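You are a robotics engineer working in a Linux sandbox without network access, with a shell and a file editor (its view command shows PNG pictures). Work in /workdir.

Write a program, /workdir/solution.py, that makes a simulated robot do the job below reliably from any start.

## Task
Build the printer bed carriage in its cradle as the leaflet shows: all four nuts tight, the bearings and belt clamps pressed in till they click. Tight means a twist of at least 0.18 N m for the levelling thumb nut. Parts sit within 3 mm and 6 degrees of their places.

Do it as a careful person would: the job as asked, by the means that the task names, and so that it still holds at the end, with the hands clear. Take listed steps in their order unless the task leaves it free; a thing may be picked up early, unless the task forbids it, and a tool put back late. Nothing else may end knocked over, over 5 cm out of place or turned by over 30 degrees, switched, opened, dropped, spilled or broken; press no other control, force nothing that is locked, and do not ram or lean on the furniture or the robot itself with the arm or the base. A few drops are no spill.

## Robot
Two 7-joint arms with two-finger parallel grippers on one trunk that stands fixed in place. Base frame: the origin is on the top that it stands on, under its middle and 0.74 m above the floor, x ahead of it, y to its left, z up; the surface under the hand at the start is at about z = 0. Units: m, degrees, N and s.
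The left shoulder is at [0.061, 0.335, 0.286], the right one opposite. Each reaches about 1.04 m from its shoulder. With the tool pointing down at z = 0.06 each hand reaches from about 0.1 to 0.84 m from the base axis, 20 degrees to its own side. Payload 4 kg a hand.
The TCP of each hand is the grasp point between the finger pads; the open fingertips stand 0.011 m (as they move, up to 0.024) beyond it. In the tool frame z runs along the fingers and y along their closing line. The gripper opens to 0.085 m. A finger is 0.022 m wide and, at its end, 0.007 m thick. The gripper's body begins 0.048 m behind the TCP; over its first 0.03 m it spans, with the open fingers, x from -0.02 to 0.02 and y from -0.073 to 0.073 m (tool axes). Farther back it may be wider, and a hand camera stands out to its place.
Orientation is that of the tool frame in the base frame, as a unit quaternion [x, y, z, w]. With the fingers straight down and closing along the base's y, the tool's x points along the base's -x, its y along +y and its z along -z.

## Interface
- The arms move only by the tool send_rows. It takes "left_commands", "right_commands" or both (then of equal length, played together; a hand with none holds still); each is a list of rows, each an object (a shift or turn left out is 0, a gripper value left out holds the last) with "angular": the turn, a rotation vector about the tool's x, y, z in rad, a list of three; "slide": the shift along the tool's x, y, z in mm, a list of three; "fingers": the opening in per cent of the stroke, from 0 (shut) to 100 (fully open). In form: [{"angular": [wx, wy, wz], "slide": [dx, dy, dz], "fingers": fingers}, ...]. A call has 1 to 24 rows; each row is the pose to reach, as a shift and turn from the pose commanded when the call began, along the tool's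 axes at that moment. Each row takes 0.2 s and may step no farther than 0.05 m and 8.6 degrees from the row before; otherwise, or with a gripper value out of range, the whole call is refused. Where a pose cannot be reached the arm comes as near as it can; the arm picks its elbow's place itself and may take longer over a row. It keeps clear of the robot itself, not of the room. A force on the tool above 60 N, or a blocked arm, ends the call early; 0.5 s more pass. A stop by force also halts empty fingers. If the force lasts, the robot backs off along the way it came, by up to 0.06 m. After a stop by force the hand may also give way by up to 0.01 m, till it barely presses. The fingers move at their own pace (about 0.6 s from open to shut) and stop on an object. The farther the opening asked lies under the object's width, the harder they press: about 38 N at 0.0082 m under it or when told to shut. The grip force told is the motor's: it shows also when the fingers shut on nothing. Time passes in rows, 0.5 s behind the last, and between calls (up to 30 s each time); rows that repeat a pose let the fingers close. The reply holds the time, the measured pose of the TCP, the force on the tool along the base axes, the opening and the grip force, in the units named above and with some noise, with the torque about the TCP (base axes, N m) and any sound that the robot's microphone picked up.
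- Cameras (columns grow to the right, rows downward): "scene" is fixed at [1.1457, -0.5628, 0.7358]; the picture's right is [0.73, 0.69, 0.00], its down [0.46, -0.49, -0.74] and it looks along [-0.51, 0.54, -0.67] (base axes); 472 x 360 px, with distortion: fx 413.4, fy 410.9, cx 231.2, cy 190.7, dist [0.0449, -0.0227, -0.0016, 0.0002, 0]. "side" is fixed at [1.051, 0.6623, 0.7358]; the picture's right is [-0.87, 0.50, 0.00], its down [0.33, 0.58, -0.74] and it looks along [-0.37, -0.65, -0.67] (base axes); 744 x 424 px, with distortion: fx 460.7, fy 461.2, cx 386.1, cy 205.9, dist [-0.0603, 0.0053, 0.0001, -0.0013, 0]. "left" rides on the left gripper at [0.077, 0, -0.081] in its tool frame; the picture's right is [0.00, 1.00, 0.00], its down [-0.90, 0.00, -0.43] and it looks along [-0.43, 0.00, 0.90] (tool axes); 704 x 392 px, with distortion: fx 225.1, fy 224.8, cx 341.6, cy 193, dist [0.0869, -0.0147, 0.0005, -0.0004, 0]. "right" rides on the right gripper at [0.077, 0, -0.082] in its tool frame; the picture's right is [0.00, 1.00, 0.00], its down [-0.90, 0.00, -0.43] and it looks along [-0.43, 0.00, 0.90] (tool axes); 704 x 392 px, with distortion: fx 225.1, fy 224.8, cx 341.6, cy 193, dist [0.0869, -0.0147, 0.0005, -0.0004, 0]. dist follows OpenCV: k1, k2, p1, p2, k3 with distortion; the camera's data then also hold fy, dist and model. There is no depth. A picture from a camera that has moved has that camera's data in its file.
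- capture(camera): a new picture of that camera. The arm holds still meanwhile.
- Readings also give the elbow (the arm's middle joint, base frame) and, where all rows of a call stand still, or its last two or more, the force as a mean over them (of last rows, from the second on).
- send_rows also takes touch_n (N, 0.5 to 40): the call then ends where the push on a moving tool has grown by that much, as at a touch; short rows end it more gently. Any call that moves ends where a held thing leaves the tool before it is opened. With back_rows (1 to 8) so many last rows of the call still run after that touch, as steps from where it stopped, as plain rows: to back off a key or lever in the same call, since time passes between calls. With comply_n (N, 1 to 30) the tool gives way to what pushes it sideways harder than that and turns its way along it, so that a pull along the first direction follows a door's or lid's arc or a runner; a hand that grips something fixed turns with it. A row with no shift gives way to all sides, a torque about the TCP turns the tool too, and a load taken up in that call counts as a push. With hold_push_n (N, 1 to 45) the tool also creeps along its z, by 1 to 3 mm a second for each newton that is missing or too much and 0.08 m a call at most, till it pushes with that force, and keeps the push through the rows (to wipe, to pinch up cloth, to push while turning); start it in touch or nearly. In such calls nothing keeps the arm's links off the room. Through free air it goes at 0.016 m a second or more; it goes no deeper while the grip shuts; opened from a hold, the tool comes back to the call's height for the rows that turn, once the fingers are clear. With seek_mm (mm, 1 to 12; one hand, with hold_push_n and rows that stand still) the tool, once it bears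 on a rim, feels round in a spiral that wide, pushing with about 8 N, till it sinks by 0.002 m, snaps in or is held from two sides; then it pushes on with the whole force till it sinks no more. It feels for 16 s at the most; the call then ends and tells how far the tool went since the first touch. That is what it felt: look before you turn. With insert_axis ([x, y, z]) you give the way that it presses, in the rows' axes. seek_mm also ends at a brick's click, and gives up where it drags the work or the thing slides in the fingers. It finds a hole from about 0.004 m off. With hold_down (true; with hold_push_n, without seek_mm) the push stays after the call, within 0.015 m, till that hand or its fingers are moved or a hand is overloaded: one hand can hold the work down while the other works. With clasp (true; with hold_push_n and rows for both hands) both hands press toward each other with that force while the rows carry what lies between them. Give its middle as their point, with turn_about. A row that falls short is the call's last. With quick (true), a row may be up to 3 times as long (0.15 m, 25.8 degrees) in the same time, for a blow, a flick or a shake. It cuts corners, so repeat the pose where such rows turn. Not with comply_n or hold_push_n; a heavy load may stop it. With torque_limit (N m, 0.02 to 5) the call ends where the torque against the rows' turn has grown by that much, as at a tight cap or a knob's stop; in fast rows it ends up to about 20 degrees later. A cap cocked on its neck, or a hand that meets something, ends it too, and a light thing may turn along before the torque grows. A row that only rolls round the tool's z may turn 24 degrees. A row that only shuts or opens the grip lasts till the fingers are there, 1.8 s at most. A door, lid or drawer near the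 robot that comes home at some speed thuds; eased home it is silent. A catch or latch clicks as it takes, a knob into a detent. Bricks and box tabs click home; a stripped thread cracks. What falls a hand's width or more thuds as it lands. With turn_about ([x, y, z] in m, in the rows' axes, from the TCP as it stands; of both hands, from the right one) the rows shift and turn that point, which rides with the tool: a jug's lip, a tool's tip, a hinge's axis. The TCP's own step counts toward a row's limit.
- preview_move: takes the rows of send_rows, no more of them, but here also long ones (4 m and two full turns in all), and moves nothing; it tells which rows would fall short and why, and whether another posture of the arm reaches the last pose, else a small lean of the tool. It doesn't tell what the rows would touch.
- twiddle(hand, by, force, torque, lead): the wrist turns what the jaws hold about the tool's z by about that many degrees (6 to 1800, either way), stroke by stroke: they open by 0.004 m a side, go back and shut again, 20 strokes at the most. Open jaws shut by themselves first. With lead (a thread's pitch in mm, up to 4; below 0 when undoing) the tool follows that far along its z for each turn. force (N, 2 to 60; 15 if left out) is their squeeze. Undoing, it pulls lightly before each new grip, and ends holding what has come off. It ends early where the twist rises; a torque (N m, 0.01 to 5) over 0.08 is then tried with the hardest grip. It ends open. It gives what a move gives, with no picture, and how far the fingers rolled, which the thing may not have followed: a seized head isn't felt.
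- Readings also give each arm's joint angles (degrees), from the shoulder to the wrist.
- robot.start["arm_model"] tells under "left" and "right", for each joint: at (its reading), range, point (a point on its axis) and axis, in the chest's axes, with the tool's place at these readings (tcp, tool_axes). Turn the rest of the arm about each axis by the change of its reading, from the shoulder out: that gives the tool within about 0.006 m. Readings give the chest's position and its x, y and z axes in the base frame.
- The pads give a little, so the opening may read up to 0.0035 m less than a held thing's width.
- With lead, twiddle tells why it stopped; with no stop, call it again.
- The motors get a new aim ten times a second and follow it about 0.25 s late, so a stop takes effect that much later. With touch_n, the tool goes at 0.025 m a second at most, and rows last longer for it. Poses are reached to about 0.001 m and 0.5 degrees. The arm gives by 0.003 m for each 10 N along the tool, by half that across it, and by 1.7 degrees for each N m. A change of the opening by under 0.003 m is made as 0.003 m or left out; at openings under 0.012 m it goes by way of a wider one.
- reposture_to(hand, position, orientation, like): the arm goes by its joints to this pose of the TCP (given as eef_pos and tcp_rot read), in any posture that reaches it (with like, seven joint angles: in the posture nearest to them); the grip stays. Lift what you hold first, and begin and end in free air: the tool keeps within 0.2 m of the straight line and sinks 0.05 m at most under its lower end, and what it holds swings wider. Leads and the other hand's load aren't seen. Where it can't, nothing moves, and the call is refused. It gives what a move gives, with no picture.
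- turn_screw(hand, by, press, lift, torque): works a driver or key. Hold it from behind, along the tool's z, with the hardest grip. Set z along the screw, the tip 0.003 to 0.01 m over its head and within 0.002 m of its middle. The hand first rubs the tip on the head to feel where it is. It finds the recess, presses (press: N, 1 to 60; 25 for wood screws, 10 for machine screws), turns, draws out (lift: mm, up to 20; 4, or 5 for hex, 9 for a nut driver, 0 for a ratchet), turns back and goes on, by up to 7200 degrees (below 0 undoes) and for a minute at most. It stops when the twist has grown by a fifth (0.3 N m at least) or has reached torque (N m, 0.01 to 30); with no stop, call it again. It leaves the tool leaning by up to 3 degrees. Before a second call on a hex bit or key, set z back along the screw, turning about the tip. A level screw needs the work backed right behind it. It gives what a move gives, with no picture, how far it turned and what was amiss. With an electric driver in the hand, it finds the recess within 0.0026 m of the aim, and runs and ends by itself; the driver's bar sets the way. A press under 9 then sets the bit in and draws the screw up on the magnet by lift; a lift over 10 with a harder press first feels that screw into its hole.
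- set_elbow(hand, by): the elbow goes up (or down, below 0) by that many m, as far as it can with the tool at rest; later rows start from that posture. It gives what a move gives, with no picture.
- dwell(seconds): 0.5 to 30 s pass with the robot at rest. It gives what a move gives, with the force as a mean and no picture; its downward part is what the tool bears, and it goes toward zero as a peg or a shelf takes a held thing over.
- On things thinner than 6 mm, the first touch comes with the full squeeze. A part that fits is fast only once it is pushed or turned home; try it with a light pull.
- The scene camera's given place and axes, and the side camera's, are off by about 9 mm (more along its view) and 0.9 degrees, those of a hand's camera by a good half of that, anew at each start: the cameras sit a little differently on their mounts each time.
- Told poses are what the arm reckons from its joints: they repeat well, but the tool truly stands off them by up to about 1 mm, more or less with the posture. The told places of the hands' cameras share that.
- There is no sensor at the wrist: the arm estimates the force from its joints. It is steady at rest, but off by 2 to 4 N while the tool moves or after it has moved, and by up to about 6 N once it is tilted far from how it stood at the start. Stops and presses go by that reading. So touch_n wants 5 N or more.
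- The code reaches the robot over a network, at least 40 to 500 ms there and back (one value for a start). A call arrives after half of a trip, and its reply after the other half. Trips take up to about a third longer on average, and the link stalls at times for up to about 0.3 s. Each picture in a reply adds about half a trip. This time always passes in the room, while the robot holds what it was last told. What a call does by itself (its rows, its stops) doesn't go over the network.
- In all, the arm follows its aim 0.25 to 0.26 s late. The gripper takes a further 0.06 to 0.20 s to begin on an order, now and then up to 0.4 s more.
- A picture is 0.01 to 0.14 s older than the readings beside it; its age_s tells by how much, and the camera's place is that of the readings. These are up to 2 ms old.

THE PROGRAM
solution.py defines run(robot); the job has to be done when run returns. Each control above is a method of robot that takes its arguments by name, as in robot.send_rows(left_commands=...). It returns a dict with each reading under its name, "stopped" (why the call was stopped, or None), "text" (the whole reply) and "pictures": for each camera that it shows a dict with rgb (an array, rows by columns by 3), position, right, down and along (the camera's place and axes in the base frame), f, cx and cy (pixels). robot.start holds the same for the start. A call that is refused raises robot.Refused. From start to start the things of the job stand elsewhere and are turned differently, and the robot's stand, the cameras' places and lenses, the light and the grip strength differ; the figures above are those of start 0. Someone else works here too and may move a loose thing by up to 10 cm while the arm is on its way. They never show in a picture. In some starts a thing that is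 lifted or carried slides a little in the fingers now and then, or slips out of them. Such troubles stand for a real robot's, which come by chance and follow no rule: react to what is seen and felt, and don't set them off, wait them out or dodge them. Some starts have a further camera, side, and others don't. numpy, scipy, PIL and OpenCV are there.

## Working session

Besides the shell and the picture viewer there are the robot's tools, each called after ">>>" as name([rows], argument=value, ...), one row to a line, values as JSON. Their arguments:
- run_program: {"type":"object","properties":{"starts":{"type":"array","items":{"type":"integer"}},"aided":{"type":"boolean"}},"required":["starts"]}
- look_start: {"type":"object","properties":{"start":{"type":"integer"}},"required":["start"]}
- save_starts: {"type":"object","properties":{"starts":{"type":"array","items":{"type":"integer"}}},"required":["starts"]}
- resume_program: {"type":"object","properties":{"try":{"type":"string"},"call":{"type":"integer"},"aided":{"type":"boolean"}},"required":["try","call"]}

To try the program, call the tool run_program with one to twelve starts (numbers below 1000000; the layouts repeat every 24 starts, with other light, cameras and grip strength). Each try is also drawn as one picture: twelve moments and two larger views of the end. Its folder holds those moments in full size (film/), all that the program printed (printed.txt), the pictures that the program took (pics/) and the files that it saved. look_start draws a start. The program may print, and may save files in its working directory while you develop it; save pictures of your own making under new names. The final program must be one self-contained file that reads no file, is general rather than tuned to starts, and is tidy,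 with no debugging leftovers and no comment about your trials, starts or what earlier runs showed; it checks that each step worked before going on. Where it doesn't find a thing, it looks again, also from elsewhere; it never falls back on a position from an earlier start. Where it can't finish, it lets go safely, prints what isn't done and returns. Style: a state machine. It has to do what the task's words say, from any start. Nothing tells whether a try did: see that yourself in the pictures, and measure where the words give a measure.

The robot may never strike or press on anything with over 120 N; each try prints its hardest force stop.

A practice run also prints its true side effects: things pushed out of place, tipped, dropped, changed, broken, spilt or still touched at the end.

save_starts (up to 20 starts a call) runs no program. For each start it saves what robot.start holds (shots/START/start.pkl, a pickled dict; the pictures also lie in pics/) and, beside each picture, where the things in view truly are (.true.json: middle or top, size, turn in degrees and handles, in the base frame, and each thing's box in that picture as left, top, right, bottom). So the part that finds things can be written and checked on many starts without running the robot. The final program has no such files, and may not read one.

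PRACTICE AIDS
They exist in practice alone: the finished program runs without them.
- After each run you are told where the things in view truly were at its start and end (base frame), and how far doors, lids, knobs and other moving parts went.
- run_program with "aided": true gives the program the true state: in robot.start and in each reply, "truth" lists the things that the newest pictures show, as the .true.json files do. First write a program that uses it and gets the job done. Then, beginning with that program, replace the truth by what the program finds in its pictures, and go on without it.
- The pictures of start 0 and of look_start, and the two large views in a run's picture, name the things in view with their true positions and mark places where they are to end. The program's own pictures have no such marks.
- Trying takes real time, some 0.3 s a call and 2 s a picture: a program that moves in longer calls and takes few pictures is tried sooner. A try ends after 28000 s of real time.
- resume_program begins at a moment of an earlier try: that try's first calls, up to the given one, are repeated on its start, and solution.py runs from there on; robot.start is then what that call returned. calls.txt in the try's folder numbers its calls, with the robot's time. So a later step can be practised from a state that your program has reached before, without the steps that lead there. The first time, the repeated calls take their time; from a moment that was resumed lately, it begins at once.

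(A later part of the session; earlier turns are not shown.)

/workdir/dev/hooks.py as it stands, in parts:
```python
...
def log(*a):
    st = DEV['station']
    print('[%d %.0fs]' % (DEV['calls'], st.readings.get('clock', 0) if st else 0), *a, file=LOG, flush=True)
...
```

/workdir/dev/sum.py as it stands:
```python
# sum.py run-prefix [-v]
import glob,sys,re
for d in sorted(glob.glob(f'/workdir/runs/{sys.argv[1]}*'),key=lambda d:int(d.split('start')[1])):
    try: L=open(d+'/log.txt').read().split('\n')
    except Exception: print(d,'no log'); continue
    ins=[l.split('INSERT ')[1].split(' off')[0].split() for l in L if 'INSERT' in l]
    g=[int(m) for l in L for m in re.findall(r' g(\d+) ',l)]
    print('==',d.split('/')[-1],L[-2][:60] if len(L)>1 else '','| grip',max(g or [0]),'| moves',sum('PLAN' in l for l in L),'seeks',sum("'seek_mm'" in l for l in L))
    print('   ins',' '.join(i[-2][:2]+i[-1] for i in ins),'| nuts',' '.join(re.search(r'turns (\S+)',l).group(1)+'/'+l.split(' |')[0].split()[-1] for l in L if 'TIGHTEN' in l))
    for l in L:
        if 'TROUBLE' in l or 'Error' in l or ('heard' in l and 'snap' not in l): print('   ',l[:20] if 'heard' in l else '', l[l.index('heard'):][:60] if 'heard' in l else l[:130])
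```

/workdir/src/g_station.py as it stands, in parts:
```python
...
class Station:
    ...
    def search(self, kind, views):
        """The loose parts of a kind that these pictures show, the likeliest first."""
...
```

>>> run_program(starts=[153,154,155,156,157,158,159,160,161,162,163,164], aided=true)

```text
start 153: the program ran to its end; ended at 2311 s after 1202 calls; force stops 0; side effects: none; picture: runs/032_start153/film.png
truly, at the start (base frame, m): heated bed middle [0.783, -0.279, 0.017], turned 11.0 degrees; levelling spring middle [0.726, -0.131, 0.01], turned -30.0 degrees; levelling spring middle [0.575, -0.079, 0.01], turned 13.0 degrees; levelling spring middle [0.494, -0.008, 0.01], turned 163.0 degrees; levelling spring middle [0.493, 0.151, 0.01], turned -23.0 degrees; carriage plate middle [0.744, 0.405, 0.009], turned -81.0 degrees; levelling thumb nut middle [0.582, 0.226, 0.007], turned -171.0 degrees; levelling thumb nut middle [0.562, 0.003, 0.007], turned -155.0 degrees; levelling thumb nut middle [0.663, 0.551, 0.007], turned -91.0 degrees; levelling thumb nut middle [0.534, 0.344, 0.007], turned 169.0 degrees; linear bearing middle [0.877, -0.111, 0.008], turned -34.0 degrees; belt clamp middle [0.663, 0.211, 0.008], turned -45.0 degrees; linear bearing middle [0.522, 0.204, 0.008], turned 128.0 degrees; belt clamp middle [0.712, 0.26, 0.008], turned -108.0 degrees; leaflet middle [0.351, 0.0, 0.133], turned 91.0 degrees; bearing rest middle [0.555, -0.145, 0.006], turned 90.0 degrees
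truly, at the end (base frame, m): heated bed middle [0.74, 0.07, 0.027], turned -90.0 degrees; levelling spring middle [0.677, -0.014, 0.023], turned -74.0 degrees; levelling spring middle [0.677, 0.156, 0.023], turned -106.0 degrees; levelling spring middle [0.804, 0.155, 0.023], turned -105.0 degrees; levelling spring middle [0.804, -0.015, 0.023], turned -83.0 degrees; carriage plate middle [0.74, 0.07, 0.042], turned -90.0 degrees; levelling thumb nut middle [0.677, 0.155, 0.043], turned 117.0 degrees; levelling thumb nut middle [0.803, -0.015, 0.043], turned -139.0 degrees; levelling thumb nut middle [0.677, -0.015, 0.043], turned -88.0 degrees; levelling thumb nut middle [0.803, 0.155, 0.043], turned 68.0 degrees; linear bearing middle [0.784, 0.07, 0.048], turned -90.0 degrees; belt clamp middle [0.74, 0.047, 0.047], turned -90.0 degrees; linear bearing middle [0.696, 0.07, 0.048], turned -90.0 degrees; belt clamp middle [0.74, 0.093, 0.047], turned -90.0 degrees; small stock carton middle [0.31, 0.47, 0.045], turned 90.0 degrees; small stock carton middle [0.31, 0.71, 0.045], turned 87.0 degrees
The bed carriage is built.

start 154: the program ran to its end; ended at 2667 s after 1318 calls; force stops 0; side effects: none; picture: runs/032_start154/film.png
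truly, at the start (base frame, m): heated bed middle [0.74, -0.341, 0.017], turned -1.0 degrees; levelling spring middle [0.521, -0.108, 0.01], turned -70.0 degrees; levelling spring middle [0.439, -0.116, 0.01], turned 74.0 degrees; levelling spring middle [0.803, -0.19, 0.01], turned 105.0 degrees; levelling spring middle [0.518, -0.454, 0.01], turned -6.0 degrees; carriage plate middle [0.73, 0.262, 0.009], turned -56.0 degrees; levelling thumb nut middle [0.548, 0.15, 0.007], turned -7.0 degrees; levelling thumb nut middle [0.663, 0.095, 0.007], turned -60.0 degrees; levelling thumb nut middle [0.477, 0.36, 0.007], turned -108.0 degrees; levelling thumb nut middle [0.54, 0.327, 0.007], turned -6.0 degrees; linear bearing middle [0.744, -0.056, 0.018], turned 82.0 degrees; belt clamp middle [0.438, 0.041, 0.008], turned 122.0 degrees; linear bearing middle [0.49, -0.204, 0.008], turned -16.0 degrees; belt clamp middle [0.749, 0.094, 0.008], turned -64.0 degrees; bearing rest middle [0.505, -0.295, 0.006], turned 90.0 degrees; leaflet middle [0.294, -0.149, 0.133], turned 89.0 degrees
truly, at the end (base frame, m): heated bed middle [0.689, -0.081, 0.027], turned 90.0 degrees; levelling spring middle [0.626, 0.003, 0.023], turned 17.0 degrees; levelling spring middle [0.626, -0.165, 0.023], turned -135.0 degrees; levelling spring middle [0.753, -0.166, 0.023], turned 56.0 degrees; levelling spring middle [0.753, 0.004, 0.023], turned -52.0 degrees; carriage plate middle [0.689, -0.082, 0.042], turned -90.0 degrees; levelling thumb nut middle [0.752, -0.166, 0.043], turned -29.0 degrees; levelling thumb nut middle [0.626, 0.004, 0.043], turned 170.0 degrees; levelling thumb nut middle [0.626, -0.166, 0.043], turned -146.0 degrees; levelling thumb nut middle [0.752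, 0.004, 0.043], turned -101.0 degrees; linear bearing middle [0.645, -0.081, 0.048], turned -90.0 degrees; belt clamp middle [0.689, -0.059, 0.047], turned -90.0 degrees; linear bearing middle [0.733, -0.082, 0.048], turned 90.0 degrees; belt clamp middle [0.689, -0.105, 0.047], turned -90.0 degrees; small stock carton middle [0.26, 0.56, 0.045], turned 87.0 degrees; tapered face pane middle [0.568, 0.726, 0.08], turned 86.0 degrees
Trouble: the right arm did not arrive: it fell short.
The bed carriage is built.

start 155: the program ran to its end; ended at 2323 s after 1117 calls; force stops 0; side effects: none; picture: runs/032_start155/film.png
truly, at the start (base frame, m): heated bed middle [0.769, -0.197, 0.017], turned 176.0 degrees; levelling spring middle [0.556, -0.358, 0.01], turned -149.0 degrees; levelling spring middle [0.753, -0.059, 0.01], turned -152.0 degrees; levelling spring middle [0.692, -0.318, 0.01], turned 153.0 degrees; levelling spring middle [0.538, -0.052, 0.01], turned -71.0 degrees; carriage plate middle [0.572, 0.55, 0.009], turned 148.0 degrees; levelling thumb nut middle [0.435, 0.271, 0.007], turned 109.0 degrees; levelling thumb nut middle [0.817, 0.469, 0.007], turned -27.0 degrees; levelling thumb nut middle [0.762, 0.244, 0.007], turned 116.0 degrees; levelling thumb nut middle [0.549, 0.392, 0.007], turned -123.0 degrees; linear bearing middle [0.623, 0.24, 0.008], turned 152.0 degrees; belt clamp middle [0.578, 0.103, 0.008], turned 161.0 degrees; linear bearing middle [0.442, 0.095, 0.008], turned 23.0 degrees; belt clamp middle [0.571, 0.038, 0.008], turned -95.0 degrees; bearing rest middle [0.505, -0.145, 0.006], turned 90.0 degrees; leaflet middle [0.293, 0.077, 0.133], turned 90.0 degrees
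truly, at the end (base frame, m): heated bed middle [0.69, 0.07, 0.027], turned -91.0 degrees; levelling spring middle [0.754, 0.154, 0.023], turned -168.0 degrees; levelling spring middle [0.752, -0.016, 0.023], turned 103.0 degrees; levelling spring middle [0.626, -0.014, 0.023], turned -119.0 degrees; levelling spring middle [0.628, 0.155, 0.023], turned 176.0 degrees; carriage plate middle [0.69, 0.069, 0.042], turned 89.0 degrees; levelling thumb nut middle [0.752, -0.016, 0.043], turned 31.0 degrees; levelling thumb nut middle [0.754, 0.154, 0.043], turned -51.0 degrees; levelling thumb nut middle [0.628, 0.155, 0.043], turned 108.0 degrees; levelling thumb nut middle [0.626, -0.015, 0.043], turned 111.0 degrees; linear bearing middle [0.646, 0.07, 0.048], turned 89.0 degrees; belt clamp middle [0.691, 0.092, 0.047], turned -91.0 degrees; linear bearing middle [0.734, 0.069, 0.048], turned -91.0 degrees; belt clamp middle [0.69, 0.046, 0.047], turned 89.0 degrees; small stock carton middle [0.26, 0.47, 0.045], turned 90.0 degrees; small stock carton middle [0.26, 0.71, 0.045], turned 87.0 degrees
The bed carriage is built.

start 156: the program ran to its end; ended at 2706 s after 1196 calls; force stops 0; side effects: none; picture: runs/032_start156/film.png
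truly, at the start (base frame, m): heated bed middle [0.746, -0.2, 0.017], turned 102.0 degrees; levelling spring middle [0.573, -0.002, 0.01], turned -172.0 degrees; levelling spring middle [0.742, -0.054, 0.01], turned 41.0 degrees; levelling spring middle [0.706, -0.36, 0.01], turned -116.0 degrees; levelling spring middle [0.564, -0.21, 0.01], turned -167.0 degrees; carriage plate middle [0.735, 0.473, 0.009], turned -96.0 degrees; levelling thumb nut middle [0.752, 0.315, 0.007], turned -80.0 degrees; levelling thumb nut middle [0.488, 0.301, 0.007], turned -163.0 degrees; levelling thumb nut middle [0.53, 0.501, 0.007], turned -85.0 degrees; levelling thumb nut middle [0.637, 0.305, 0.007], turned -130.0 degrees; linear bearing middle [0.566, 0.033, 0.008], turned -171.0 degrees; belt clamp middle [0.57, 0.198, 0.008], turned 27.0 degrees; linear bearing middle [0.639, 0.1, 0.018], turned 100.0 degrees; belt clamp middle [0.466, 0.428, 0.008], turned -71.0 degrees; leaflet middle [0.312, 0.07, 0.133], turned 90.0 degrees; bearing rest middle [0.505, -0.095, 0.006], turned 90.0 degrees
truly, at the end (base frame, m): heated bed middle [0.69, 0.12, 0.027], turned 89.0 degrees; levelling spring middle [0.627, 0.206, 0.023], turned 98.0 degrees; levelling spring middle [0.627, 0.036, 0.023], turned -3.0 degrees; levelling spring middle [0.755, 0.204, 0.023], turned -133.0 degrees; levelling spring middle [0.753, 0.034, 0.023], turned -122.0 degrees; carriage plate middle [0.691, 0.12, 0.042], turned 89.0 degrees; levelling thumb nut middle [0.752, 0.034, 0.043], turned -168.0 degrees; levelling thumb nut middle [0.754, 0.204, 0.043], turned 110.0 degrees; levelling thumb nut middle [0.626, 0.035, 0.043], turned 142.0 degrees; levelling thumb nut middle [0.628, 0.205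, 0.043], turned 158.0 degrees; linear bearing middle [0.647, 0.121, 0.048], turned 89.0 degrees; belt clamp middle [0.691, 0.143, 0.047], turned 89.0 degrees; linear bearing middle [0.735, 0.12, 0.048], turned -91.0 degrees; belt clamp middle [0.691, 0.097, 0.047], turned -91.0 degrees; small stock carton middle [0.26, 0.52, 0.045], turned 90.0 degrees; small stock carton middle [0.26, 0.76, 0.045], turned 87.0 degrees
The bed carriage is built.

start 157: the program ran to its end; ended at 2436 s after 1117 calls; force stops 0; side effects: none; picture: runs/032_start157/film.png
truly, at the start (base frame, m): heated bed middle [0.734, -0.333, 0.017], turned 0.0 degrees; levelling spring middle [0.472, -0.234, 0.01], turned 130.0 degrees; levelling spring middle [0.539, -0.153, 0.01], turned -149.0 degrees; levelling spring middle [0.823, -0.115, 0.01], turned -70.0 degrees; levelling spring middle [0.582, -0.375, 0.01], turned 82.0 degrees; carriage plate middle [0.753, 0.178, 0.009], turned 146.0 degrees; levelling thumb nut middle [0.658, 0.34, 0.007], turned -22.0 degrees; levelling thumb nut middle [0.479, -0.023, 0.007], turned 51.0 degrees; levelling thumb nut middle [0.559, 0.233, 0.007], turned -122.0 degrees; levelling thumb nut middle [0.544, 0.105, 0.007], turned 95.0 degrees; linear bearing middle [0.669, -0.476, 0.008], turned 153.0 degrees; belt clamp middle [0.573, -0.104, 0.008], turned 82.0 degrees; linear bearing middle [0.567, -0.235, 0.008], turned -161.0 degrees; belt clamp middle [0.557, 0.018, 0.008], turned -19.0 degrees; leaflet middle [0.307, -0.16, 0.133], turned 89.0 degrees; bearing rest middle [0.505, -0.295, 0.006], turned 90.0 degrees
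truly, at the end (base frame, m): heated bed middle [0.69, -0.08, 0.027], turned -91.0 degrees; levelling spring middle [0.627, -0.164, 0.023], turned 31.0 degrees; levelling spring middle [0.629, 0.006, 0.023], turned 136.0 degrees; levelling spring middle [0.753, -0.166, 0.023], turned -123.0 degrees; levelling spring middle [0.755, 0.005, 0.023], turned 44.0 degrees; carriage plate middle [0.691, -0.08, 0.042], turned 89.0 degrees; levelling thumb nut middle [0.626, -0.165, 0.043], turned -46.0 degrees; levelling thumb nut middle [0.752, -0.166, 0.043], turned -35.0 degrees; levelling thumb nut middle [0.754, 0.004, 0.043], turned -89.0 degrees; levelling thumb nut middle [0.628, 0.005, 0.043], turned 42.0 degrees; linear bearing middle [0.735, -0.08, 0.048], turned 90.0 degrees; belt clamp middle [0.691, -0.103, 0.047], turned -91.0 degrees; linear bearing middle [0.647, -0.079, 0.048], turned -91.0 degrees; belt clamp middle [0.691, -0.057, 0.047], turned -90.0 degrees; small stock carton middle [0.26, 0.56, 0.045], turned 87.0 degrees; tapered face pane middle [0.568, 0.726, 0.08], turned 86.0 degrees
The bed carriage is built.

start 158: the program ran to its end; ended at 2954 s after 1413 calls; force stops 0; side effects: none; picture: runs/032_start158/film.png
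truly, at the start (base frame, m): heated bed middle [0.705, -0.277, 0.017], turned -158.0 degrees; levelling spring middle [0.507, -0.319, 0.01], turned 69.0 degrees; levelling spring middle [0.526, -0.434, 0.01], turned 159.0 degrees; levelling spring middle [0.558, 0.072, 0.01], turned -149.0 degrees; levelling spring middle [0.602, -0.421, 0.01], turned -53.0 degrees; carriage plate middle [0.766, 0.293, 0.009], turned 176.0 degrees; levelling thumb nut middle [0.628, 0.161, 0.007], turned -118.0 degrees; levelling thumb nut middle [0.488, 0.194, 0.007], turned -157.0 degrees; levelling thumb nut middle [0.396, 0.241, 0.007], turned -164.0 degrees; levelling thumb nut middle [0.526, 0.122, 0.007], turned 12.0 degrees; linear bearing middle [0.499, -0.137, 0.008], turned 117.0 degrees; belt clamp middle [0.413, 0.294, 0.008], turned -89.0 degrees; linear bearing middle [0.611, -0.489, 0.008], turned 12.0 degrees; belt clamp middle [0.532, 0.262, 0.008], turned -137.0 degrees; leaflet middle [0.298, -0.078, 0.133], turned 89.0 degrees; bearing rest middle [0.505, -0.245, 0.006], turned 90.0 degrees
truly, at the end (base frame, m): heated bed middle [0.69, -0.03, 0.027], turned -91.0 degrees; levelling spring middle [0.627, -0.114, 0.023], turned 82.0 degrees; levelling spring middle [0.752, -0.116, 0.023], turned -170.0 degrees; levelling spring middle [0.627, 0.056, 0.023], turned 120.0 degrees; levelling spring middle [0.755, 0.054, 0.023], turned -19.0 degrees; carriage plate middle [0.69, -0.03, 0.042], turned 89.0 degrees; levelling thumb nut middle [0.752, -0.116, 0.043], turned -144.0 degrees; levelling thumb nut middle [0.754, 0.054, 0.043], turned -85.0 degrees; levelling thumb nut middle [0.626, -0.114, 0.043], turned -18.0 degrees; levelling thumb nut middle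 [0.628, 0.056, 0.043], turned 166.0 degrees; linear bearing middle [0.646, -0.029, 0.048], turned -91.0 degrees; belt clamp middle [0.69, -0.007, 0.047], turned -89.0 degrees; linear bearing middle [0.734, -0.03, 0.048], turned 90.0 degrees; belt clamp middle [0.69, -0.053, 0.047], turned 89.0 degrees; small stock carton middle [0.26, 0.61, 0.045], turned 87.0 degrees; small stock carton middle [0.26, 0.37, 0.045], turned 90.0 degrees
The bed carriage is built.

start 159: the program ran to its end; ended at 2849 s after 1136 calls; force stops 0; side effects: none; picture: runs/032_start159/film.png
truly, at the start (base frame, m): heated bed middle [0.77, -0.295, 0.017], turned -95.0 degrees; levelling spring middle [0.671, -0.123, 0.01], turned 154.0 degrees; levelling spring middle [0.543, -0.009, 0.01], turned 32.0 degrees; levelling spring middle [0.59, -0.253, 0.01], turned -103.0 degrees; levelling spring middle [0.745, -0.136, 0.01], turned 127.0 degrees; carriage plate middle [0.721, 0.254, 0.009], turned 106.0 degrees; levelling thumb nut middle [0.454, -0.081, 0.007], turned -130.0 degrees; levelling thumb nut middle [0.657, 0.413, 0.007], turned -152.0 degrees; levelling thumb nut middle [0.568, 0.12, 0.007], turned -119.0 degrees; levelling thumb nut middle [0.502, 0.28, 0.007], turned -34.0 degrees; linear bearing middle [0.547, -0.309, 0.008], turned -37.0 degrees; belt clamp middle [0.436, 0.265, 0.008], turned 1.0 degrees; linear bearing middle [0.716, 0.03, 0.018], turned 66.0 degrees; belt clamp middle [0.477, 0.068, 0.008], turned -114.0 degrees; leaflet middle [0.302, 0.003, 0.133], turned 91.0 degrees; bearing rest middle [0.505, -0.195, 0.006], turned 90.0 degrees
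truly, at the end (base frame, m): heated bed middle [0.69, 0.02, 0.027], turned -91.0 degrees; levelling spring middle [0.628, 0.105, 0.023], turned -162.0 degrees; levelling spring middle [0.753, -0.067, 0.023], turned -59.0 degrees; levelling spring middle [0.755, 0.103, 0.023], turned -117.0 degrees; levelling spring middle [0.626, -0.064, 0.023], turned 67.0 degrees; carriage plate middle [0.691, 0.02, 0.042], turned 89.0 degrees; levelling thumb nut middle [0.626, -0.065, 0.043], turned 115.0 degrees; levelling thumb nut middle [0.754, 0.104, 0.043], turned 125.0 degrees; levelling thumb nut middle [0.752, -0.066, 0.043], turned -100.0 degrees; levelling thumb nut middle [0.628, 0.105, 0.043], turned -71.0 degrees; linear bearing middle [0.735, 0.019, 0.048], turned -91.0 degrees; belt clamp middle [0.691, -0.003, 0.047], turned -91.0 degrees; linear bearing middle [0.647, 0.02, 0.048], turned -91.0 degrees; belt clamp middle [0.691, 0.043, 0.047], turned -91.0 degrees; small stock carton middle [0.26, 0.66, 0.045], turned 87.0 degrees; small stock carton middle [0.26, 0.42, 0.045], turned 90.0 degrees
The bed carriage is built.

start 160: the program ran to its end; ended at 2771 s after 1352 calls; force stops 0; side effects: none; picture: runs/032_start160/film.png
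truly, at the start (base frame, m): heated bed middle [0.71, -0.363, 0.017], turned 78.0 degrees; levelling spring middle [0.523, -0.289, 0.01], turned 95.0 degrees; levelling spring middle [0.536, -0.245, 0.01], turned -131.0 degrees; levelling spring middle [0.752, -0.045, 0.01], turned 88.0 degrees; levelling spring middle [0.524, -0.198, 0.01], turned -67.0 degrees; carriage plate middle [0.667, 0.233, 0.009], turned 18.0 degrees; levelling thumb nut middle [0.494, 0.142, 0.007], turned 35.0 degrees; levelling thumb nut middle [0.501, 0.423, 0.007], turned 68.0 degrees; levelling thumb nut middle [0.442, 0.337, 0.007], turned 52.0 degrees; levelling thumb nut middle [0.57, 0.394, 0.007], turned -11.0 degrees; linear bearing middle [0.472, 0.048, 0.008], turned 149.0 degrees; belt clamp middle [0.43, 0.255, 0.008], turned -108.0 degrees; linear bearing middle [0.42, -0.415, 0.008], turned 137.0 degrees; belt clamp middle [0.436, -0.068, 0.008], turned -127.0 degrees; leaflet middle [0.241, 0.006, 0.133], turned 91.0 degrees; bearing rest middle [0.455, -0.245, 0.006], turned 90.0 degrees
truly, at the end (base frame, m): heated bed middle [0.64, -0.03, 0.027], turned 89.0 degrees; levelling spring middle [0.704, 0.055, 0.023], turned 78.0 degrees; levelling spring middle [0.576, -0.114, 0.023], turned 150.0 degrees; levelling spring middle [0.702, -0.115, 0.023], turned 24.0 degrees; levelling spring middle [0.578, 0.056, 0.023], turned -135.0 degrees; carriage plate middle [0.64, -0.029, 0.042], turned 89.0 degrees; levelling thumb nut middle [0.578, 0.056, 0.043], turned -28.0 degrees; levelling thumb nut middle [0.576, -0.114, 0.043], turned -56.0 degrees; levelling thumb nut middle [0.702, -0.115, 0.043], turned -170.0 degrees; levelling thumb nut middle [0.704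, 0.055, 0.043], turned -121.0 degrees; linear bearing middle [0.596, -0.029, 0.048], turned -91.0 degrees; belt clamp middle [0.641, -0.006, 0.047], turned -91.0 degrees; linear bearing middle [0.684, -0.03, 0.048], turned 89.0 degrees; belt clamp middle [0.64, -0.052, 0.047], turned 89.0 degrees; small stock carton middle [0.21, 0.61, 0.045], turned 87.0 degrees; tapered face pane middle [0.518, 0.776, 0.08], turned 86.0 degrees
The bed carriage is built.

start 161: the program ran to its end; ended at 2124 s after 1051 calls; force stops 0; side effects: none; picture: runs/032_start161/film.png
truly, at the start (base frame, m): heated bed middle [0.71, -0.448, 0.017], turned 90.0 degrees; levelling spring middle [0.544, -0.372, 0.01], turned -158.0 degrees; levelling spring middle [0.586, -0.266, 0.01], turned 1.0 degrees; levelling spring middle [0.528, -0.205, 0.01], turned -91.0 degrees; levelling spring middle [0.309, -0.413, 0.01], turned 158.0 degrees; carriage plate middle [0.629, 0.175, 0.009], turned 12.0 degrees; levelling thumb nut middle [0.489, -0.032, 0.007], turned -72.0 degrees; levelling thumb nut middle [0.454, 0.025, 0.007], turned -36.0 degrees; levelling thumb nut middle [0.392, 0.124, 0.007], turned 133.0 degrees; levelling thumb nut middle [0.478, 0.225, 0.007], turned 32.0 degrees; linear bearing middle [0.778, -0.221, 0.008], turned 79.0 degrees; belt clamp middle [0.388, 0.044, 0.008], turned 170.0 degrees; linear bearing middle [0.447, -0.134, 0.008], turned 103.0 degrees; belt clamp middle [0.591, 0.313, 0.008], turned 14.0 degrees; bearing rest middle [0.455, -0.345, 0.006], turned 90.0 degrees; leaflet middle [0.243, -0.129, 0.133], turned 90.0 degrees
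truly, at the end (base frame, m): heated bed middle [0.64, -0.129, 0.027], turned 90.0 degrees; levelling spring middle [0.577, -0.214, 0.023], turned 128.0 degrees; levelling spring middle [0.703, -0.214, 0.023], turned -166.0 degrees; levelling spring middle [0.577, -0.045, 0.023], turned -165.0 degrees; carriage plate middle [0.64, -0.129, 0.042], turned 90.0 degrees; levelling thumb nut middle [0.703, -0.214, 0.043], turned -167.0 degrees; levelling thumb nut middle [0.577, -0.044, 0.043], turned -173.0 degrees; levelling thumb nut middle [0.577, -0.214, 0.043], turned 21.0 degrees; levelling thumb nut middle [0.703, -0.044, 0.043], turned 10.0 degrees; linear bearing middle [0.684, -0.129, 0.048], turned 90.0 degrees; belt clamp middle [0.64, -0.152, 0.047], turned 90.0 degrees; linear bearing middle [0.596, -0.129, 0.048], turned 90.0 degrees; belt clamp middle [0.64, -0.106, 0.047], turned 90.0 degrees; small stock carton middle [0.21, 0.51, 0.045], turned 87.0 degrees; bearing rest middle [0.455, -0.345, 0.006], turned 90.0 degrees; small stock carton middle [0.21, 0.27, 0.045], turned 90.0 degrees
The bed carriage is built.

start 162: the program ran to its end; ended at 2328 s after 1158 calls; force stops 0; side effects: none; picture: runs/032_start162/film.png
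truly, at the start (base frame, m): heated bed middle [0.726, -0.258, 0.017], turned -167.0 degrees; levelling spring middle [0.566, -0.322, 0.01], turned -110.0 degrees; levelling spring middle [0.569, -0.251, 0.01], turned 80.0 degrees; levelling spring middle [0.624, 0.047, 0.01], turned 97.0 degrees; levelling spring middle [0.521, 0.051, 0.01], turned 6.0 degrees; carriage plate middle [0.77, 0.286, 0.009], turned -149.0 degrees; levelling thumb nut middle [0.616, -0.001, 0.007], turned 112.0 degrees; levelling thumb nut middle [0.429, 0.306, 0.007], turned -177.0 degrees; levelling thumb nut middle [0.517, 0.268, 0.007], turned 96.0 degrees; levelling thumb nut middle [0.613, 0.517, 0.007], turned 6.0 degrees; linear bearing middle [0.55, 0.189, 0.008], turned -166.0 degrees; belt clamp middle [0.568, 0.306, 0.008], turned -43.0 degrees; linear bearing middle [0.543, -0.392, 0.008], turned 64.0 degrees; belt clamp middle [0.521, 0.106, 0.008], turned -172.0 degrees; bearing rest middle [0.555, -0.195, 0.006], turned 90.0 degrees; leaflet middle [0.342, -0.008, 0.133], turned 88.0 degrees
truly, at the end (base frame, m): heated bed middle [0.74, 0.019, 0.027], turned -90.0 degrees; levelling spring middle [0.804, 0.104, 0.023], turned -95.0 degrees; levelling spring middle [0.677, -0.066, 0.023], turned 4.0 degrees; levelling spring middle [0.678, 0.104, 0.023], turned -1.0 degrees; levelling spring middle [0.803, -0.067, 0.023], turned -98.0 degrees; carriage plate middle [0.741, 0.019, 0.042], turned -90.0 degrees; levelling thumb nut middle [0.803, -0.066, 0.043], turned 147.0 degrees; levelling thumb nut middle [0.803, 0.104, 0.043], turned -112.0 degrees; levelling thumb nut middle [0.677, 0.105, 0.043], turned 149.0 degrees; levelling thumb nut middle [0.677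, -0.065, 0.043], turned -33.0 degrees; linear bearing middle [0.697, 0.019, 0.048], turned -90.0 degrees; belt clamp middle [0.741, 0.042, 0.047], turned 89.0 degrees; linear bearing middle [0.785, 0.019, 0.048], turned -90.0 degrees; belt clamp middle [0.741, -0.004, 0.047], turned -90.0 degrees; small stock carton middle [0.31, 0.66, 0.045], turned 87.0 degrees; small stock carton middle [0.31, 0.42, 0.045], turned 90.0 degrees
The bed carriage is built.

start 163: the program ran to its end; ended at 2550 s after 1289 calls; force stops 0; side effects: none; picture: runs/032_start163/film.png
truly, at the start (base frame, m): heated bed middle [0.769, -0.35, 0.017], turned 93.0 degrees; levelling spring middle [0.564, -0.415, 0.01], turned 103.0 degrees; levelling spring middle [0.543, -0.192, 0.01], turned -149.0 degrees; levelling spring middle [0.573, -0.272, 0.01], turned 75.0 degrees; levelling spring middle [0.665, -0.511, 0.01], turned 165.0 degrees; carriage plate middle [0.747, 0.144, 0.009], turned -11.0 degrees; levelling thumb nut middle [0.692, 0.324, 0.007], turned -121.0 degrees; levelling thumb nut middle [0.505, 0.263, 0.007], turned 42.0 degrees; levelling thumb nut middle [0.506, 0.117, 0.007], turned 84.0 degrees; levelling thumb nut middle [0.567, 0.047, 0.007], turned 78.0 degrees; linear bearing middle [0.52, -0.05, 0.008], turned -118.0 degrees; belt clamp middle [0.517, 0.174, 0.008], turned 36.0 degrees; linear bearing middle [0.596, -0.197, 0.017], turned 172.0 degrees; belt clamp middle [0.52, 0.06, 0.008], turned -44.0 degrees; bearing rest middle [0.505, -0.295, 0.006], turned 90.0 degrees; leaflet middle [0.303, 0.01, 0.133], turned 88.0 degrees
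truly, at the end (base frame, m): heated bed middle [0.69, -0.08, 0.027], turned 89.0 degrees; levelling spring middle [0.753, -0.166, 0.023], turned 46.0 degrees; levelling spring middle [0.626, -0.164, 0.023], turned 137.0 degrees; levelling spring middle [0.629, 0.006, 0.023], turned 15.0 degrees; levelling spring middle [0.755, 0.005, 0.023], turned 180.0 degrees; carriage plate middle [0.691, -0.08, 0.042], turned -91.0 degrees; levelling thumb nut middle [0.626, -0.164, 0.043], turned -20.0 degrees; levelling thumb nut middle [0.754, 0.004, 0.043], turned -71.0 degrees; levelling thumb nut middle [0.628, 0.006, 0.043], turned 18.0 degrees; levelling thumb nut middle [0.752, -0.166, 0.043], turned -22.0 degrees; linear bearing middle [0.647, -0.079, 0.048], turned -91.0 degrees; belt clamp middle [0.691, -0.057, 0.047], turned -91.0 degrees; linear bearing middle [0.735, -0.08, 0.048], turned -91.0 degrees; belt clamp middle [0.69, -0.103, 0.047], turned -90.0 degrees; small stock carton middle [0.26, 0.56, 0.045], turned 87.0 degrees; tapered face pane middle [0.568, 0.726, 0.08], turned 86.0 degrees
The bed carriage is built.

start 164: the program ran to its end; ended at 2326 s after 1142 calls; force stops 0; side effects: none; picture: runs/032_start164/film.png
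truly, at the start (base frame, m): heated bed middle [0.678, -0.325, 0.017], turned 2.0 degrees; levelling spring middle [0.389, -0.269, 0.01], turned -177.0 degrees; levelling spring middle [0.735, -0.175, 0.01], turned 76.0 degrees; levelling spring middle [0.479, -0.004, 0.01], turned 61.0 degrees; levelling spring middle [0.432, 0.064, 0.01], turned 10.0 degrees; carriage plate middle [0.634, 0.209, 0.009], turned 94.0 degrees; levelling thumb nut middle [0.503, 0.311, 0.007], turned 163.0 degrees; levelling thumb nut middle [0.381, 0.154, 0.007], turned 178.0 degrees; levelling thumb nut middle [0.486, 0.11, 0.007], turned -87.0 degrees; levelling thumb nut middle [0.649, 0.368, 0.007], turned 85.0 degrees; linear bearing middle [0.537, -0.208, 0.008], turned 134.0 degrees; belt clamp middle [0.474, -0.162, 0.008], turned 1.0 degrees; linear bearing middle [0.437, -0.344, 0.008], turned -3.0 degrees; belt clamp middle [0.525, 0.015, 0.008], turned 19.0 degrees; bearing rest middle [0.455, -0.245, 0.006], turned 90.0 degrees; leaflet middle [0.241, 0.002, 0.133], turned 88.0 degrees
truly, at the end (base frame, m): heated bed middle [0.64, -0.03, 0.027], turned -91.0 degrees; levelling spring middle [0.705, 0.054, 0.023], turned 123.0 degrees; levelling spring middle [0.703, -0.115, 0.023], turned 32.0 degrees; levelling spring middle [0.578, 0.056, 0.023], turned -1.0 degrees; levelling spring middle [0.576, -0.114, 0.023], turned -64.0 degrees; carriage plate middle [0.64, -0.029, 0.042], turned 89.0 degrees; levelling thumb nut middle [0.576, -0.114, 0.043], turned -118.0 degrees; levelling thumb nut middle [0.578, 0.056, 0.043], turned -132.0 degrees; levelling thumb nut middle [0.702, -0.116, 0.043], turned -98.0 degrees; levelling thumb nut middle [0.704, 0.054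, 0.043], turned 0.0 degrees; linear bearing middle [0.596, -0.029, 0.048], turned -90.0 degrees; belt clamp middle [0.64, -0.006, 0.047], turned 89.0 degrees; linear bearing middle [0.684, -0.03, 0.048], turned -91.0 degrees; belt clamp middle [0.64, -0.052, 0.047], turned 89.0 degrees; small stock carton middle [0.21, 0.61, 0.045], turned 87.0 degrees; tapered face pane middle [0.518, 0.776, 0.08], turned 86.0 degrees
The bed carriage is built.
```

```bash
cd /workdir; python3 dev/sum.py 032 | cut -c1-150; grep -n "finish" -A22 runs/032_start154/log.txt | cut -c1-200
```

```text
== 032_start153 [1202 2311s] END rss 236 cpu 44 | grip 37 | moves 20 seeks 1
   ins be-0.1 sp-0.4 sp0.0 sp-0.4 sp-0.1 pl0.6 nu0.4 nu0.2 nu-0.0 nu0.1 be-0.6 be-0.4 cl0.8 cl1.1 | nuts 7.2/20 7.2/19 7.2/23 7.2/30
== 032_start154 [1318 2667s] END rss 229 cpu 54 | grip 38 | moves 22 seeks 3
   ins be0.2 sp0.1 sp-0.0 sp-0.2 sp0.7 pl0.6 nu-0.0 nu-0.1 nu-0.6 nu0.1 be3.7 be-0.2 be-0.4 cl1.2 cl3.9 | nuts 7.2/33 7.2/36 7.2/40 7.2/36
     [609 1235s] TROUBLE the thumb nut is not where it should be
     [1007 2065s] TROUBLE the linear bearing does not go in
== 032_start155 [1117 2323s] END rss 240 cpu 44 | grip 30 | moves 18 seeks 0
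   ins be0.3 sp-0.1 sp-0.3 sp0.2 sp-0.3 pl0.3 nu0.4 nu0.3 nu0.1 nu0.3 be-0.2 be-0.1 cl2.9 cl1.2 | nuts 7.2/24 7.2/26 7.2/28 7.2/33
== 032_start156 [1196 2706s] END rss 226 cpu 55 | grip 37 | moves 20 seeks 0
   ins be-0.0 sp0.1 sp0.1 sp-1.3 sp0.1 pl0.5 nu-0.0 nu0.1 nu0.4 nu0.1 be-0.2 be-0.1 cl1.5 cl1.2 | nuts 7.2/37 7.2/20 7.2/27 7.2/19
     [316 689s] TROUBLE the left arm did not arrive: stopped in row 4 (left hand): the held thing left the tool; the commanded pose is 
== 032_start157 [1117 2436s] END rss 222 cpu 48 | grip 33 | moves 18 seeks 0
   ins be-0.3 sp-0.2 sp-0.1 sp0.0 sp-0.1 pl0.6 nu-0.1 nu0.4 nu-0.0 nu-0.3 be-0.5 be-0.2 cl1.0 cl1.3 | nuts 7.2/35 7.2/27 7.2/32 7.2/29
== 032_start158 [1413 2954s] END rss 224 cpu 82 | grip 37 | moves 21 seeks 0
   ins be-0.2 sp0.2 sp0.0 sp-2.1 sp-1.0 pl4.7 nu-0.3 nu0.4 nu0.4 nu0.0 be-0.2 be-0.1 cl1.0 cl1.4 | nuts 7.2/30 7.2/26 7.2/29 7.2/22
     [189 368s] TROUBLE the right arm did not arrive: stopped in row 7 (right hand): the held thing left the tool; the commanded pose i
     [250 513s] TROUBLE the levelling spring is not where it should be
     [855 1810s] TROUBLE the right arm did not arrive: stopped in row 15 (right hand): the held thing left the tool; the commanded pose
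     [904 1919s] TROUBLE the left arm did not arrive: stopped in row 22 (left hand): the held thing left the tool; the commanded pose i
     [958 2028s] TROUBLE the right arm did not arrive: stopped in row 17 (right hand): the held thing left the tool; the commanded pose
== 032_start159 [1136 2849s] END rss 254 cpu 47 | grip 31 | moves 18 seeks 0
   ins be-0.9 sp0.1 sp-0.2 sp-0.7 sp-0.1 pl0.2 nu0.3 nu0.1 nu0.1 nu-0.2 be-0.2 be-0.1 cl1.3 cl0.7 | nuts 7.2/35 7.2/25 7.2/25 7.2/19
== 032_start160 [1352 2771s] END rss 255 cpu 67 | grip 42 | moves 23 seeks 1
   ins be-0.0 sp-0.0 sp0.0 sp0.0 sp-0.1 pl0.4 nu-1.7 nu0.3 nu-0.4 nu0.2 nu0.3 be-0.4 be-0.0 cl1.2 cl1.1 | nuts 7.2/34 7.2/36 7.2/34 7.2/39
     [109 200s] TROUBLE the right arm did not arrive: stopped in row 4 (right hand): the held thing left the tool; the commanded pose i
     [383 742s] TROUBLE the thumb nut does not go on its stud
== 032_start161 [1051 2124s] END rss 240 cpu 41 | grip 44 | moves 16 seeks 0
   ins be-0.1 sp-0.3 sp-0.0 sp0.2 sp0.4 pl0.6 nu0.2 nu0.0 nu0.3 nu-0.2 be-0.3 be-0.2 cl1.5 cl1.4 | nuts 7.2/51 7.2/50 7.2/55 7.2/52
== 032_start162 [1158 2328s] END rss 255 cpu 43 | grip 30 | moves 17 seeks 2
   ins be-0.1 sp0.3 sp9.0 sp0.5 sp-0.1 pl0.7 nu-0.5 nu0.3 nu0.4 nu0.0 be-0.0 be-1.7 cl0.4 cl1.5 | nuts 7.2/39 7.2/31 7.2/22 7.2/26
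== 032_start163 [1289 2550s] END rss 239 cpu 59 | grip 42 | moves 23 seeks 0
   ins be-0.1 sp-0.3 sp0.2 sp0.1 sp0.1 pl0.3 nu-0.1 nu-0.1 nu0.1 nu-0.1 be-0.1 be-0.2 cl1.1 cl1.4 | nuts 7.2/44 7.2/35 7.2/42 7.2/32
     [573 1160s] TROUBLE the left arm did not arrive: stopped in row 8 (left hand): the held thing left the tool; the commanded pose is
     [1011 2052s] TROUBLE the right arm did not arrive: stopped in row 4 (right hand): the held thing left the tool; the commanded pose
== 032_start164 [1142 2326s] END rss 236 cpu 46 | grip 32 | moves 19 seeks 1
   ins be-0.0 sp-0.1 sp0.0 sp-0.1 sp0.3 pl0.3 nu0.1 nu0.3 nu0.2 nu-0.3 be-0.6 be-0.1 cl1.4 cl1.1 | nuts 7.2/15 7.2/24 7.2/28 7.2/26
1422:[1315 2656s] STATE finish None
1423-[1316 2662s] send_rows right 24  [ 532.8 -484.   269.1] F [ 1.  -0.6 -1. ] T [0.09 0.14 0.06] w0.0 g30  
1424-[1317 2665s] send_rows right 10  [ 388.1 -560.2  329.7] F [-0.6 -1.4 -1.6] T [ 0.17 -0.08  0.01] w0.0 g31  
1425-[1318 2667s] reposture_to right   [ 387.9 -559.3  330.1] F [-2.5 -1.7 -2.6] T [ 0.2  -0.31  0.01] w0.0 g30  
1426-[1318 2667s] END rss 229 cpu 54
```

```bash
cd /workdir && cat > dev/twist.py <<'E'
import glob,re,numpy as np
rows=[]
for d in sorted(glob.glob('/workdir/runs/02[378]_*')+glob.glob('/workdir/runs/03*_*')):
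    try: L=open(d+'/log.txt').read().split('\n')
    except: continue
    lean=None; grips=[]
    for l in L:
        if 'PLAN thumb nut' in l: lean=int(l.split('lean ')[1].split()[1]); grips=[]
        m=re.search(r' w(2[89]|3[01])\.\d g(\d+)',l)
        if m and int(m.group(2))>10: grips.append(int(m.group(2)))
        if 'TIGHTEN' in l and 'turns 7.2' in l:
            t=l.split('twist ')[1].split(' mean')[0].split(); t=[int(x.rstrip('s')) for x in t]
            span=int(l.split('span ')[1].split()[0]); n=round(360/span)
            rows.append((np.median(grips),lean,span,np.mean(t[-8:]),np.mean(t[-10:-8]),np.mean(t[:-8-2*n]),d.split('/')[-1]))
R=np.array([r[:6] for r in rows]); print(len(R))
for lo,hi in ((0,28),(28,30),(30,33),(33,37),(37,60)):
    for a,b in ((0,8),(8,23),(23,50)):
        m=(R[:,0]>lo)&(R[:,0]<=hi)&(np.abs(R[:,1])>=a)&(np.abs(R[:,1])<b)
        if m.sum(): print('grip %d-%d lean %d-%d n %d short %.1f sd %.1f min %.0f | long %.1f sd %.1f | free %.1f'%(lo,hi,a,b,m.sum(),R[m,3].mean(),R[m,3].std(),R[m,3].min(),R[m,4].mean(),R[m,4].std(),R[m,5].mean()))
print(sorted((round(r[3]),round(r[4]),r[0],r[1],r[6]) for r in rows)[:14]); print(np.percentile(R[:,0],[0,5,25,50,75,100]))
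E
python3 dev/twist.py
```

```text
180
grip 0-28 lean 0-8 n 10 short 25.2 sd 3.3 min 19 | long 26.4 sd 8.1 | free 1.7
grip 0-28 lean 8-23 n 5 short 27.2 sd 1.2 min 26 | long 23.5 sd 12.1 | free 1.2
grip 0-28 lean 23-50 n 5 short 25.8 sd 5.5 min 15 | long 31.1 sd 5.3 | free 1.5
grip 28-30 lean 0-8 n 20 short 27.5 sd 3.4 min 21 | long 25.3 sd 6.9 | free 0.4
grip 28-30 lean 8-23 n 14 short 27.6 sd 3.2 min 22 | long 26.0 sd 10.8 | free 1.1
grip 28-30 lean 23-50 n 5 short 27.2 sd 5.1 min 22 | long 27.0 sd 7.0 | free 1.4
grip 30-33 lean 0-8 n 13 short 28.1 sd 5.5 min 19 | long 23.8 sd 10.1 | free 1.3
grip 30-33 lean 8-23 n 8 short 29.3 sd 4.9 min 23 | long 25.1 sd 8.3 | free 1.3
grip 30-33 lean 23-50 n 3 short 30.1 sd 1.7 min 28 | long 42.2 sd 12.7 | free 2.6
grip 33-37 lean 0-8 n 19 short 30.0 sd 5.8 min 18 | long 25.8 sd 9.5 | free 1.1
grip 33-37 lean 8-23 n 13 short 27.7 sd 3.6 min 22 | long 26.8 sd 9.0 | free 0.7
grip 33-37 lean 23-50 n 8 short 31.5 sd 4.6 min 24 | long 31.3 sd 12.2 | free 1.6
grip 37-60 lean 0-8 n 32 short 37.4 sd 7.5 min 25 | long 37.3 sd 14.0 | free 1.0
grip 37-60 lean 8-23 n 22 short 41.0 sd 6.0 min 29 | long 39.2 sd 13.7 | free 0.6
grip 37-60 lean 23-50 n 3 short 27.6 sd 7.4 min 22 | long 47.0 sd 7.6 | free -2.1
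[(15, 40, np.float64(28.0), 30, '027_start73'), (18, 28, np.float64(36.0), 0, '032_start153'), (19, 22, np.float64(27.0), 0, '030_start151'), (19, 43, np.float64(31.0), 7, '032_start164'), (21, 14, np.float64(30.0), 0, '030_start146'), (22, 12, np.float64(34.0), 15, '030_start150'), (22, 17, np.float64(30.0), 15, '032_start159'), (22, 26, np.float64(30.0), 30, '030_start149'), (22, 38, np.float64(27.0), 0, '028_start106'), (22, 50, np.float64(30.0), 15, '030_start146'), (22, 58, np.float64(40.0), 23, '028_start111'), (23, 16, np.float64(30.0), 0, '032_start159'), (23, 25, np.float64(30.0), 0, '032_start159'), (23, 28, np.float64(32.0), 15, '030_start141')]
[27. 27. 30. 34. 38. 45.]
```

```bash
cd /workdir && awk -F'[][ ]' '$2>=992 && $2<=1016' runs/032_start154/log.txt | grep -v "CHECKPOINT\|reposture\|\] view" | cut -c1-250; echo; awk -F'[][ ]' '$2>=362 && $2<=384' runs/032_start160/log.txt | grep -v "CHECKPOINT\|reposture\|\] view" | cut -c1-250
```

```text
[992 2028s] send_rows right 2  [ 489.4 -204.6   39.3] F [ 0.3 -0.2 -0.7] T [ 0.01  0.09 -0.1 ] w22.4 g0  
[993 2030s] send_rows right 7 {'touch_n': 6} [ 489.1 -204.6   26.4] F [ 1.1 -1.6  0.6] T [0.2  0.21 0.02] w22.4 g0  
[994 2032s] send_rows right 1  [ 489.1 -204.6   26.4] F [ 0.9 -1.8  0.7] T [0.22 0.16 0.02] w14.7 g38  
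[996 2033s] sight linear bearing sup 0.90 n 26 slip (-0.3 -0.1 -0.3 | 0.1 0.5 0.1) true-seat (array([-0.48,  0.74,  0.5 ]), 2)
[997 2034s] send_rows right 4  [ 489.5 -204.4   46.6] F [-1.4 -1.4  0.4] T [ 0.13 -0.11 -0.06] w14.7 g38  
[998 2039s] send_rows right 22  [646.1 -80.5  82.1] F [ 1.3  1.2 -1.6] T [-0.13  0.29 -0.04] w14.7 g38  
[1000 2040s] sight linear bearing sup 0.63 n 19 slip (1.7 0.5 0.5 | -0.5 2.7 0.6) true-seat (array([-0.21,  0.33, -3.9 ]), 1)
[1000 2040s] measure carriage plate sup 0.71 n 353 moved (0.5 -1.2 0.0 | 0.0 0.0 -0.7) mid [690.8  -81.69  42.  ] yaw -90.8 truth ([0.69, -0.081, 0.042], -91.0, 0)
[1001 2041s] send_rows right 2 {'touch_n': 12} [646.6 -81.1  77.2] F [ 0.7 -0.1 -1.4] T [ 0.02  0.23 -0.05] w14.7 g38  
[1002 2042s] send_rows right 2  [646.7 -81.   77.1] F [-2.  -0.3 -1.4] T [ 0.12 -0.24 -0.06] w14.7 g38  
[1003 2043s] send_rows right 2  [646.9 -81.3  77.4] F [-1.1 -0.3 -0.4] T [ 0.07 -0.06 -0.04] w14.7 g38  
[1004 2044s] send_rows right 2  [646.7 -81.4  77.7] F [ 0.1 -1.4  0.4] T [ 0.25  0.12 -0.03] w14.7 g38  
[1005 2045s] send_rows right 2  [646.7 -81.4  77.2] F [-0.6 -1.7 -0.1] T [ 0.39 -0.02  0.02] w14.7 g38  
[1006 2048s] send_rows right 9 {'touch_n': 6} [646.5 -81.2  70.5] F [-1.2 -3.2  0.9] T [ 0.56 -0.02  0.1 ] w14.7 g38 stopped in row 9 (right hand): the force on the tool changed by as much as was asked; the commanded pose now l {'stopped in row 9 (ri
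[1007 2065s] send_rows right 3 {'seek_mm': 3, 'hold_push_n': 8, 'insert_axis': [0.001426326628797769, 0.0014023211315393515, 0.9999979995418952]} [645.2 -81.8  70.1] F [-2.1  0.8  7.5] T [0.09 0.26 0.18] w14.7 g38  {'the right tool went since the fir
[1007 2065s] INSERT linear bearing 3.7 off [-1.25 -0.4 ]
[1007 2065s] TROUBLE the linear bearing does not go in
[1007 2065s] STATE recover linear bearing
[1008 2067s] send_rows right 6  [644.8 -83.6  99.1] F [ 0.5 -1.6 -1.8] T [ 0.18  0.21 -0.09] w14.7 g38  
[1009 2068s] send_rows right 1  [645.  -83.5  99.5] F [ 0.9 -1.5 -1.3] T [ 0.16  0.25 -0.1 ] w22.9 g0  
[1010 2070s] send_rows right 7  [644.6 -84.  146.1] F [-0.5 -0.4  0.4] T [ 0.03  0.04 -0.11] w22.9 g0  
[1010 2070s] STATE survey linear bearing
[1011 2075s] send_rows right 24  [ 480.  -507.9  292.7] F [ 0.4  0.4 -1.1] T [0.  0.1 0. ] w22.9 g0  
[1012 2077s] send_rows right 7  [ 386.7 -558.8  331. ] F [ 0.4 -1.  -0.9] T [0.23 0.18 0.07] w22.9 g0  
[1013 2082s] send_rows left 24  [663.9 217.2 226.8] F [0.6 1.5 1.2] T [-0.42  0.04  0.33] w47.5 g0  
[1014 2083s] send_rows left 1  [664.6 218.7 227.1] F [0.4 1.8 1.1] T [-0.42 -0.04  0.2 ] w47.5 g0  

[362 711s] send_rows right 8 {'touch_n': 12} [492.6 141.6  39. ] F [ 1.3 -0.8  0.3] T [0.17 0.08 0.17] w39.6 g0  
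[363 712s] send_rows right 2  [492.8 141.8  39.2] F [ 0.1 -0.2 -0.8] T [ 0.01 -0.11  0.11] w39.6 g0  
[364 713s] send_rows right 2  [492.3 141.8  39.5] F [ 1.6 -1.2 -1. ] T [0.15 0.07 0.14] w39.6 g0  
[365 715s] send_rows right 7 {'touch_n': 6} [492.2 141.   26.8] F [ 0.2 -1.2  1.3] T [0.18 0.06 0.15] w39.6 g0  
[366 716s] send_rows right 1  [492.8 142.1  27.4] F [ 1.   0.6 -0.1] T [-0.07  0.18  0.01] w30.4 g41  
[368 717s] sight thumb nut sup 0.74 n 32 slip (-0.1 0.1 0.2 | -0.2 -0.4 -0.0) true-seat (array([ 0.06, -0.18,  0.5 ]), 0)
[369 718s] send_rows right 4  [492.7 141.7  47.5] F [ 1.8 -2.4 -2.4] T [0.26 0.24 0.11] w30.4 g41  
[370 723s] send_rows right 19  [ 702.1 -114.9   85.9] F [ 0.6  0.2 -0.4] T [-0.07  0.1  -0.01] w30.4 g41  
[372 724s] sight thumb nut sup 0.57 n 24 slip (-7.6 0.3 1.8 | -0.4 11.1 0.0) true-seat (array([ 0.1 , -0.49, -0.2 ]), 0)
[373 730s] send_rows right 24  [ 701.5 -115.2   86.7] F [ 1.7 -1.8 -1.7] T [0.24 0.19 0.06] w30.4 g41  
[374 731s] send_rows right 5  [ 702.8 -116.9   86.1] F [ 0.5 -0.2  0.1] T [0.03 0.02 0.05] w30.4 g41  
[377 735s] sight thumb nut sup 0.89 n 39 slip (0.6 0.1 -1.6 | -0.1 -1.2 -0.0) true-seat (array([-0.31,  0.09,  1.6 ]), 1)
[377 735s] measure heated bed sup 0.92 n 124 moved (1.3 0.5 -0.0 | 0.0 -0.0 0.1) mid [641.83 -29.8   27.  ] yaw -89.9 truth ([0.641, -0.03, 0.027], 90.0, 0)
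[378 736s] send_rows right 3 {'touch_n': 12} [ 704.5 -115.7   75.4] F [ 1.6 -0.5 -0.6] T [0.17 0.11 0.13] w30.4 g41  
[379 737s] send_rows right 2  [ 704.6 -115.6   75.4] F [ 1.9 -0.9 -0.8] T [0.17 0.14 0.11] w30.4 g41  
[380 738s] send_rows right 2  [ 704.7 -115.6   75.4] F [ 0.7 -1.2 -1. ] T [ 0.24 -0.07  0.13] w30.4 g41  
[381 739s] send_rows right 2  [ 704.9 -116.6   75.5] F [ 1.5 -1.3 -0.3] T [0.15 0.1  0.12] w30.4 g41  
[382 740s] send_rows right 2  [ 704.5 -115.8   75.3] F [ 1.5 -1.2 -1.4] T [0.24 0.1  0.11] w30.4 g41  
[383 742s] send_rows right 6 {'touch_n': 6} [ 704.1 -115.5   67.2] F [-0.5 -2.9  0.4] T [0.32 0.34 0.11] w30.4 g41  
[383 742s] INSERT thumb nut -1.7 off [-0.6   0.37]
[383 742s] TROUBLE the thumb nut does not go on its stud
[383 742s] STATE recover thumb nut
[384 743s] send_rows right 6  [ 704.7 -115.9  102.5] F [ 0.3 -2.6 -1.5] T [ 0.37  0.   -0.08] w30.4 g41  
```

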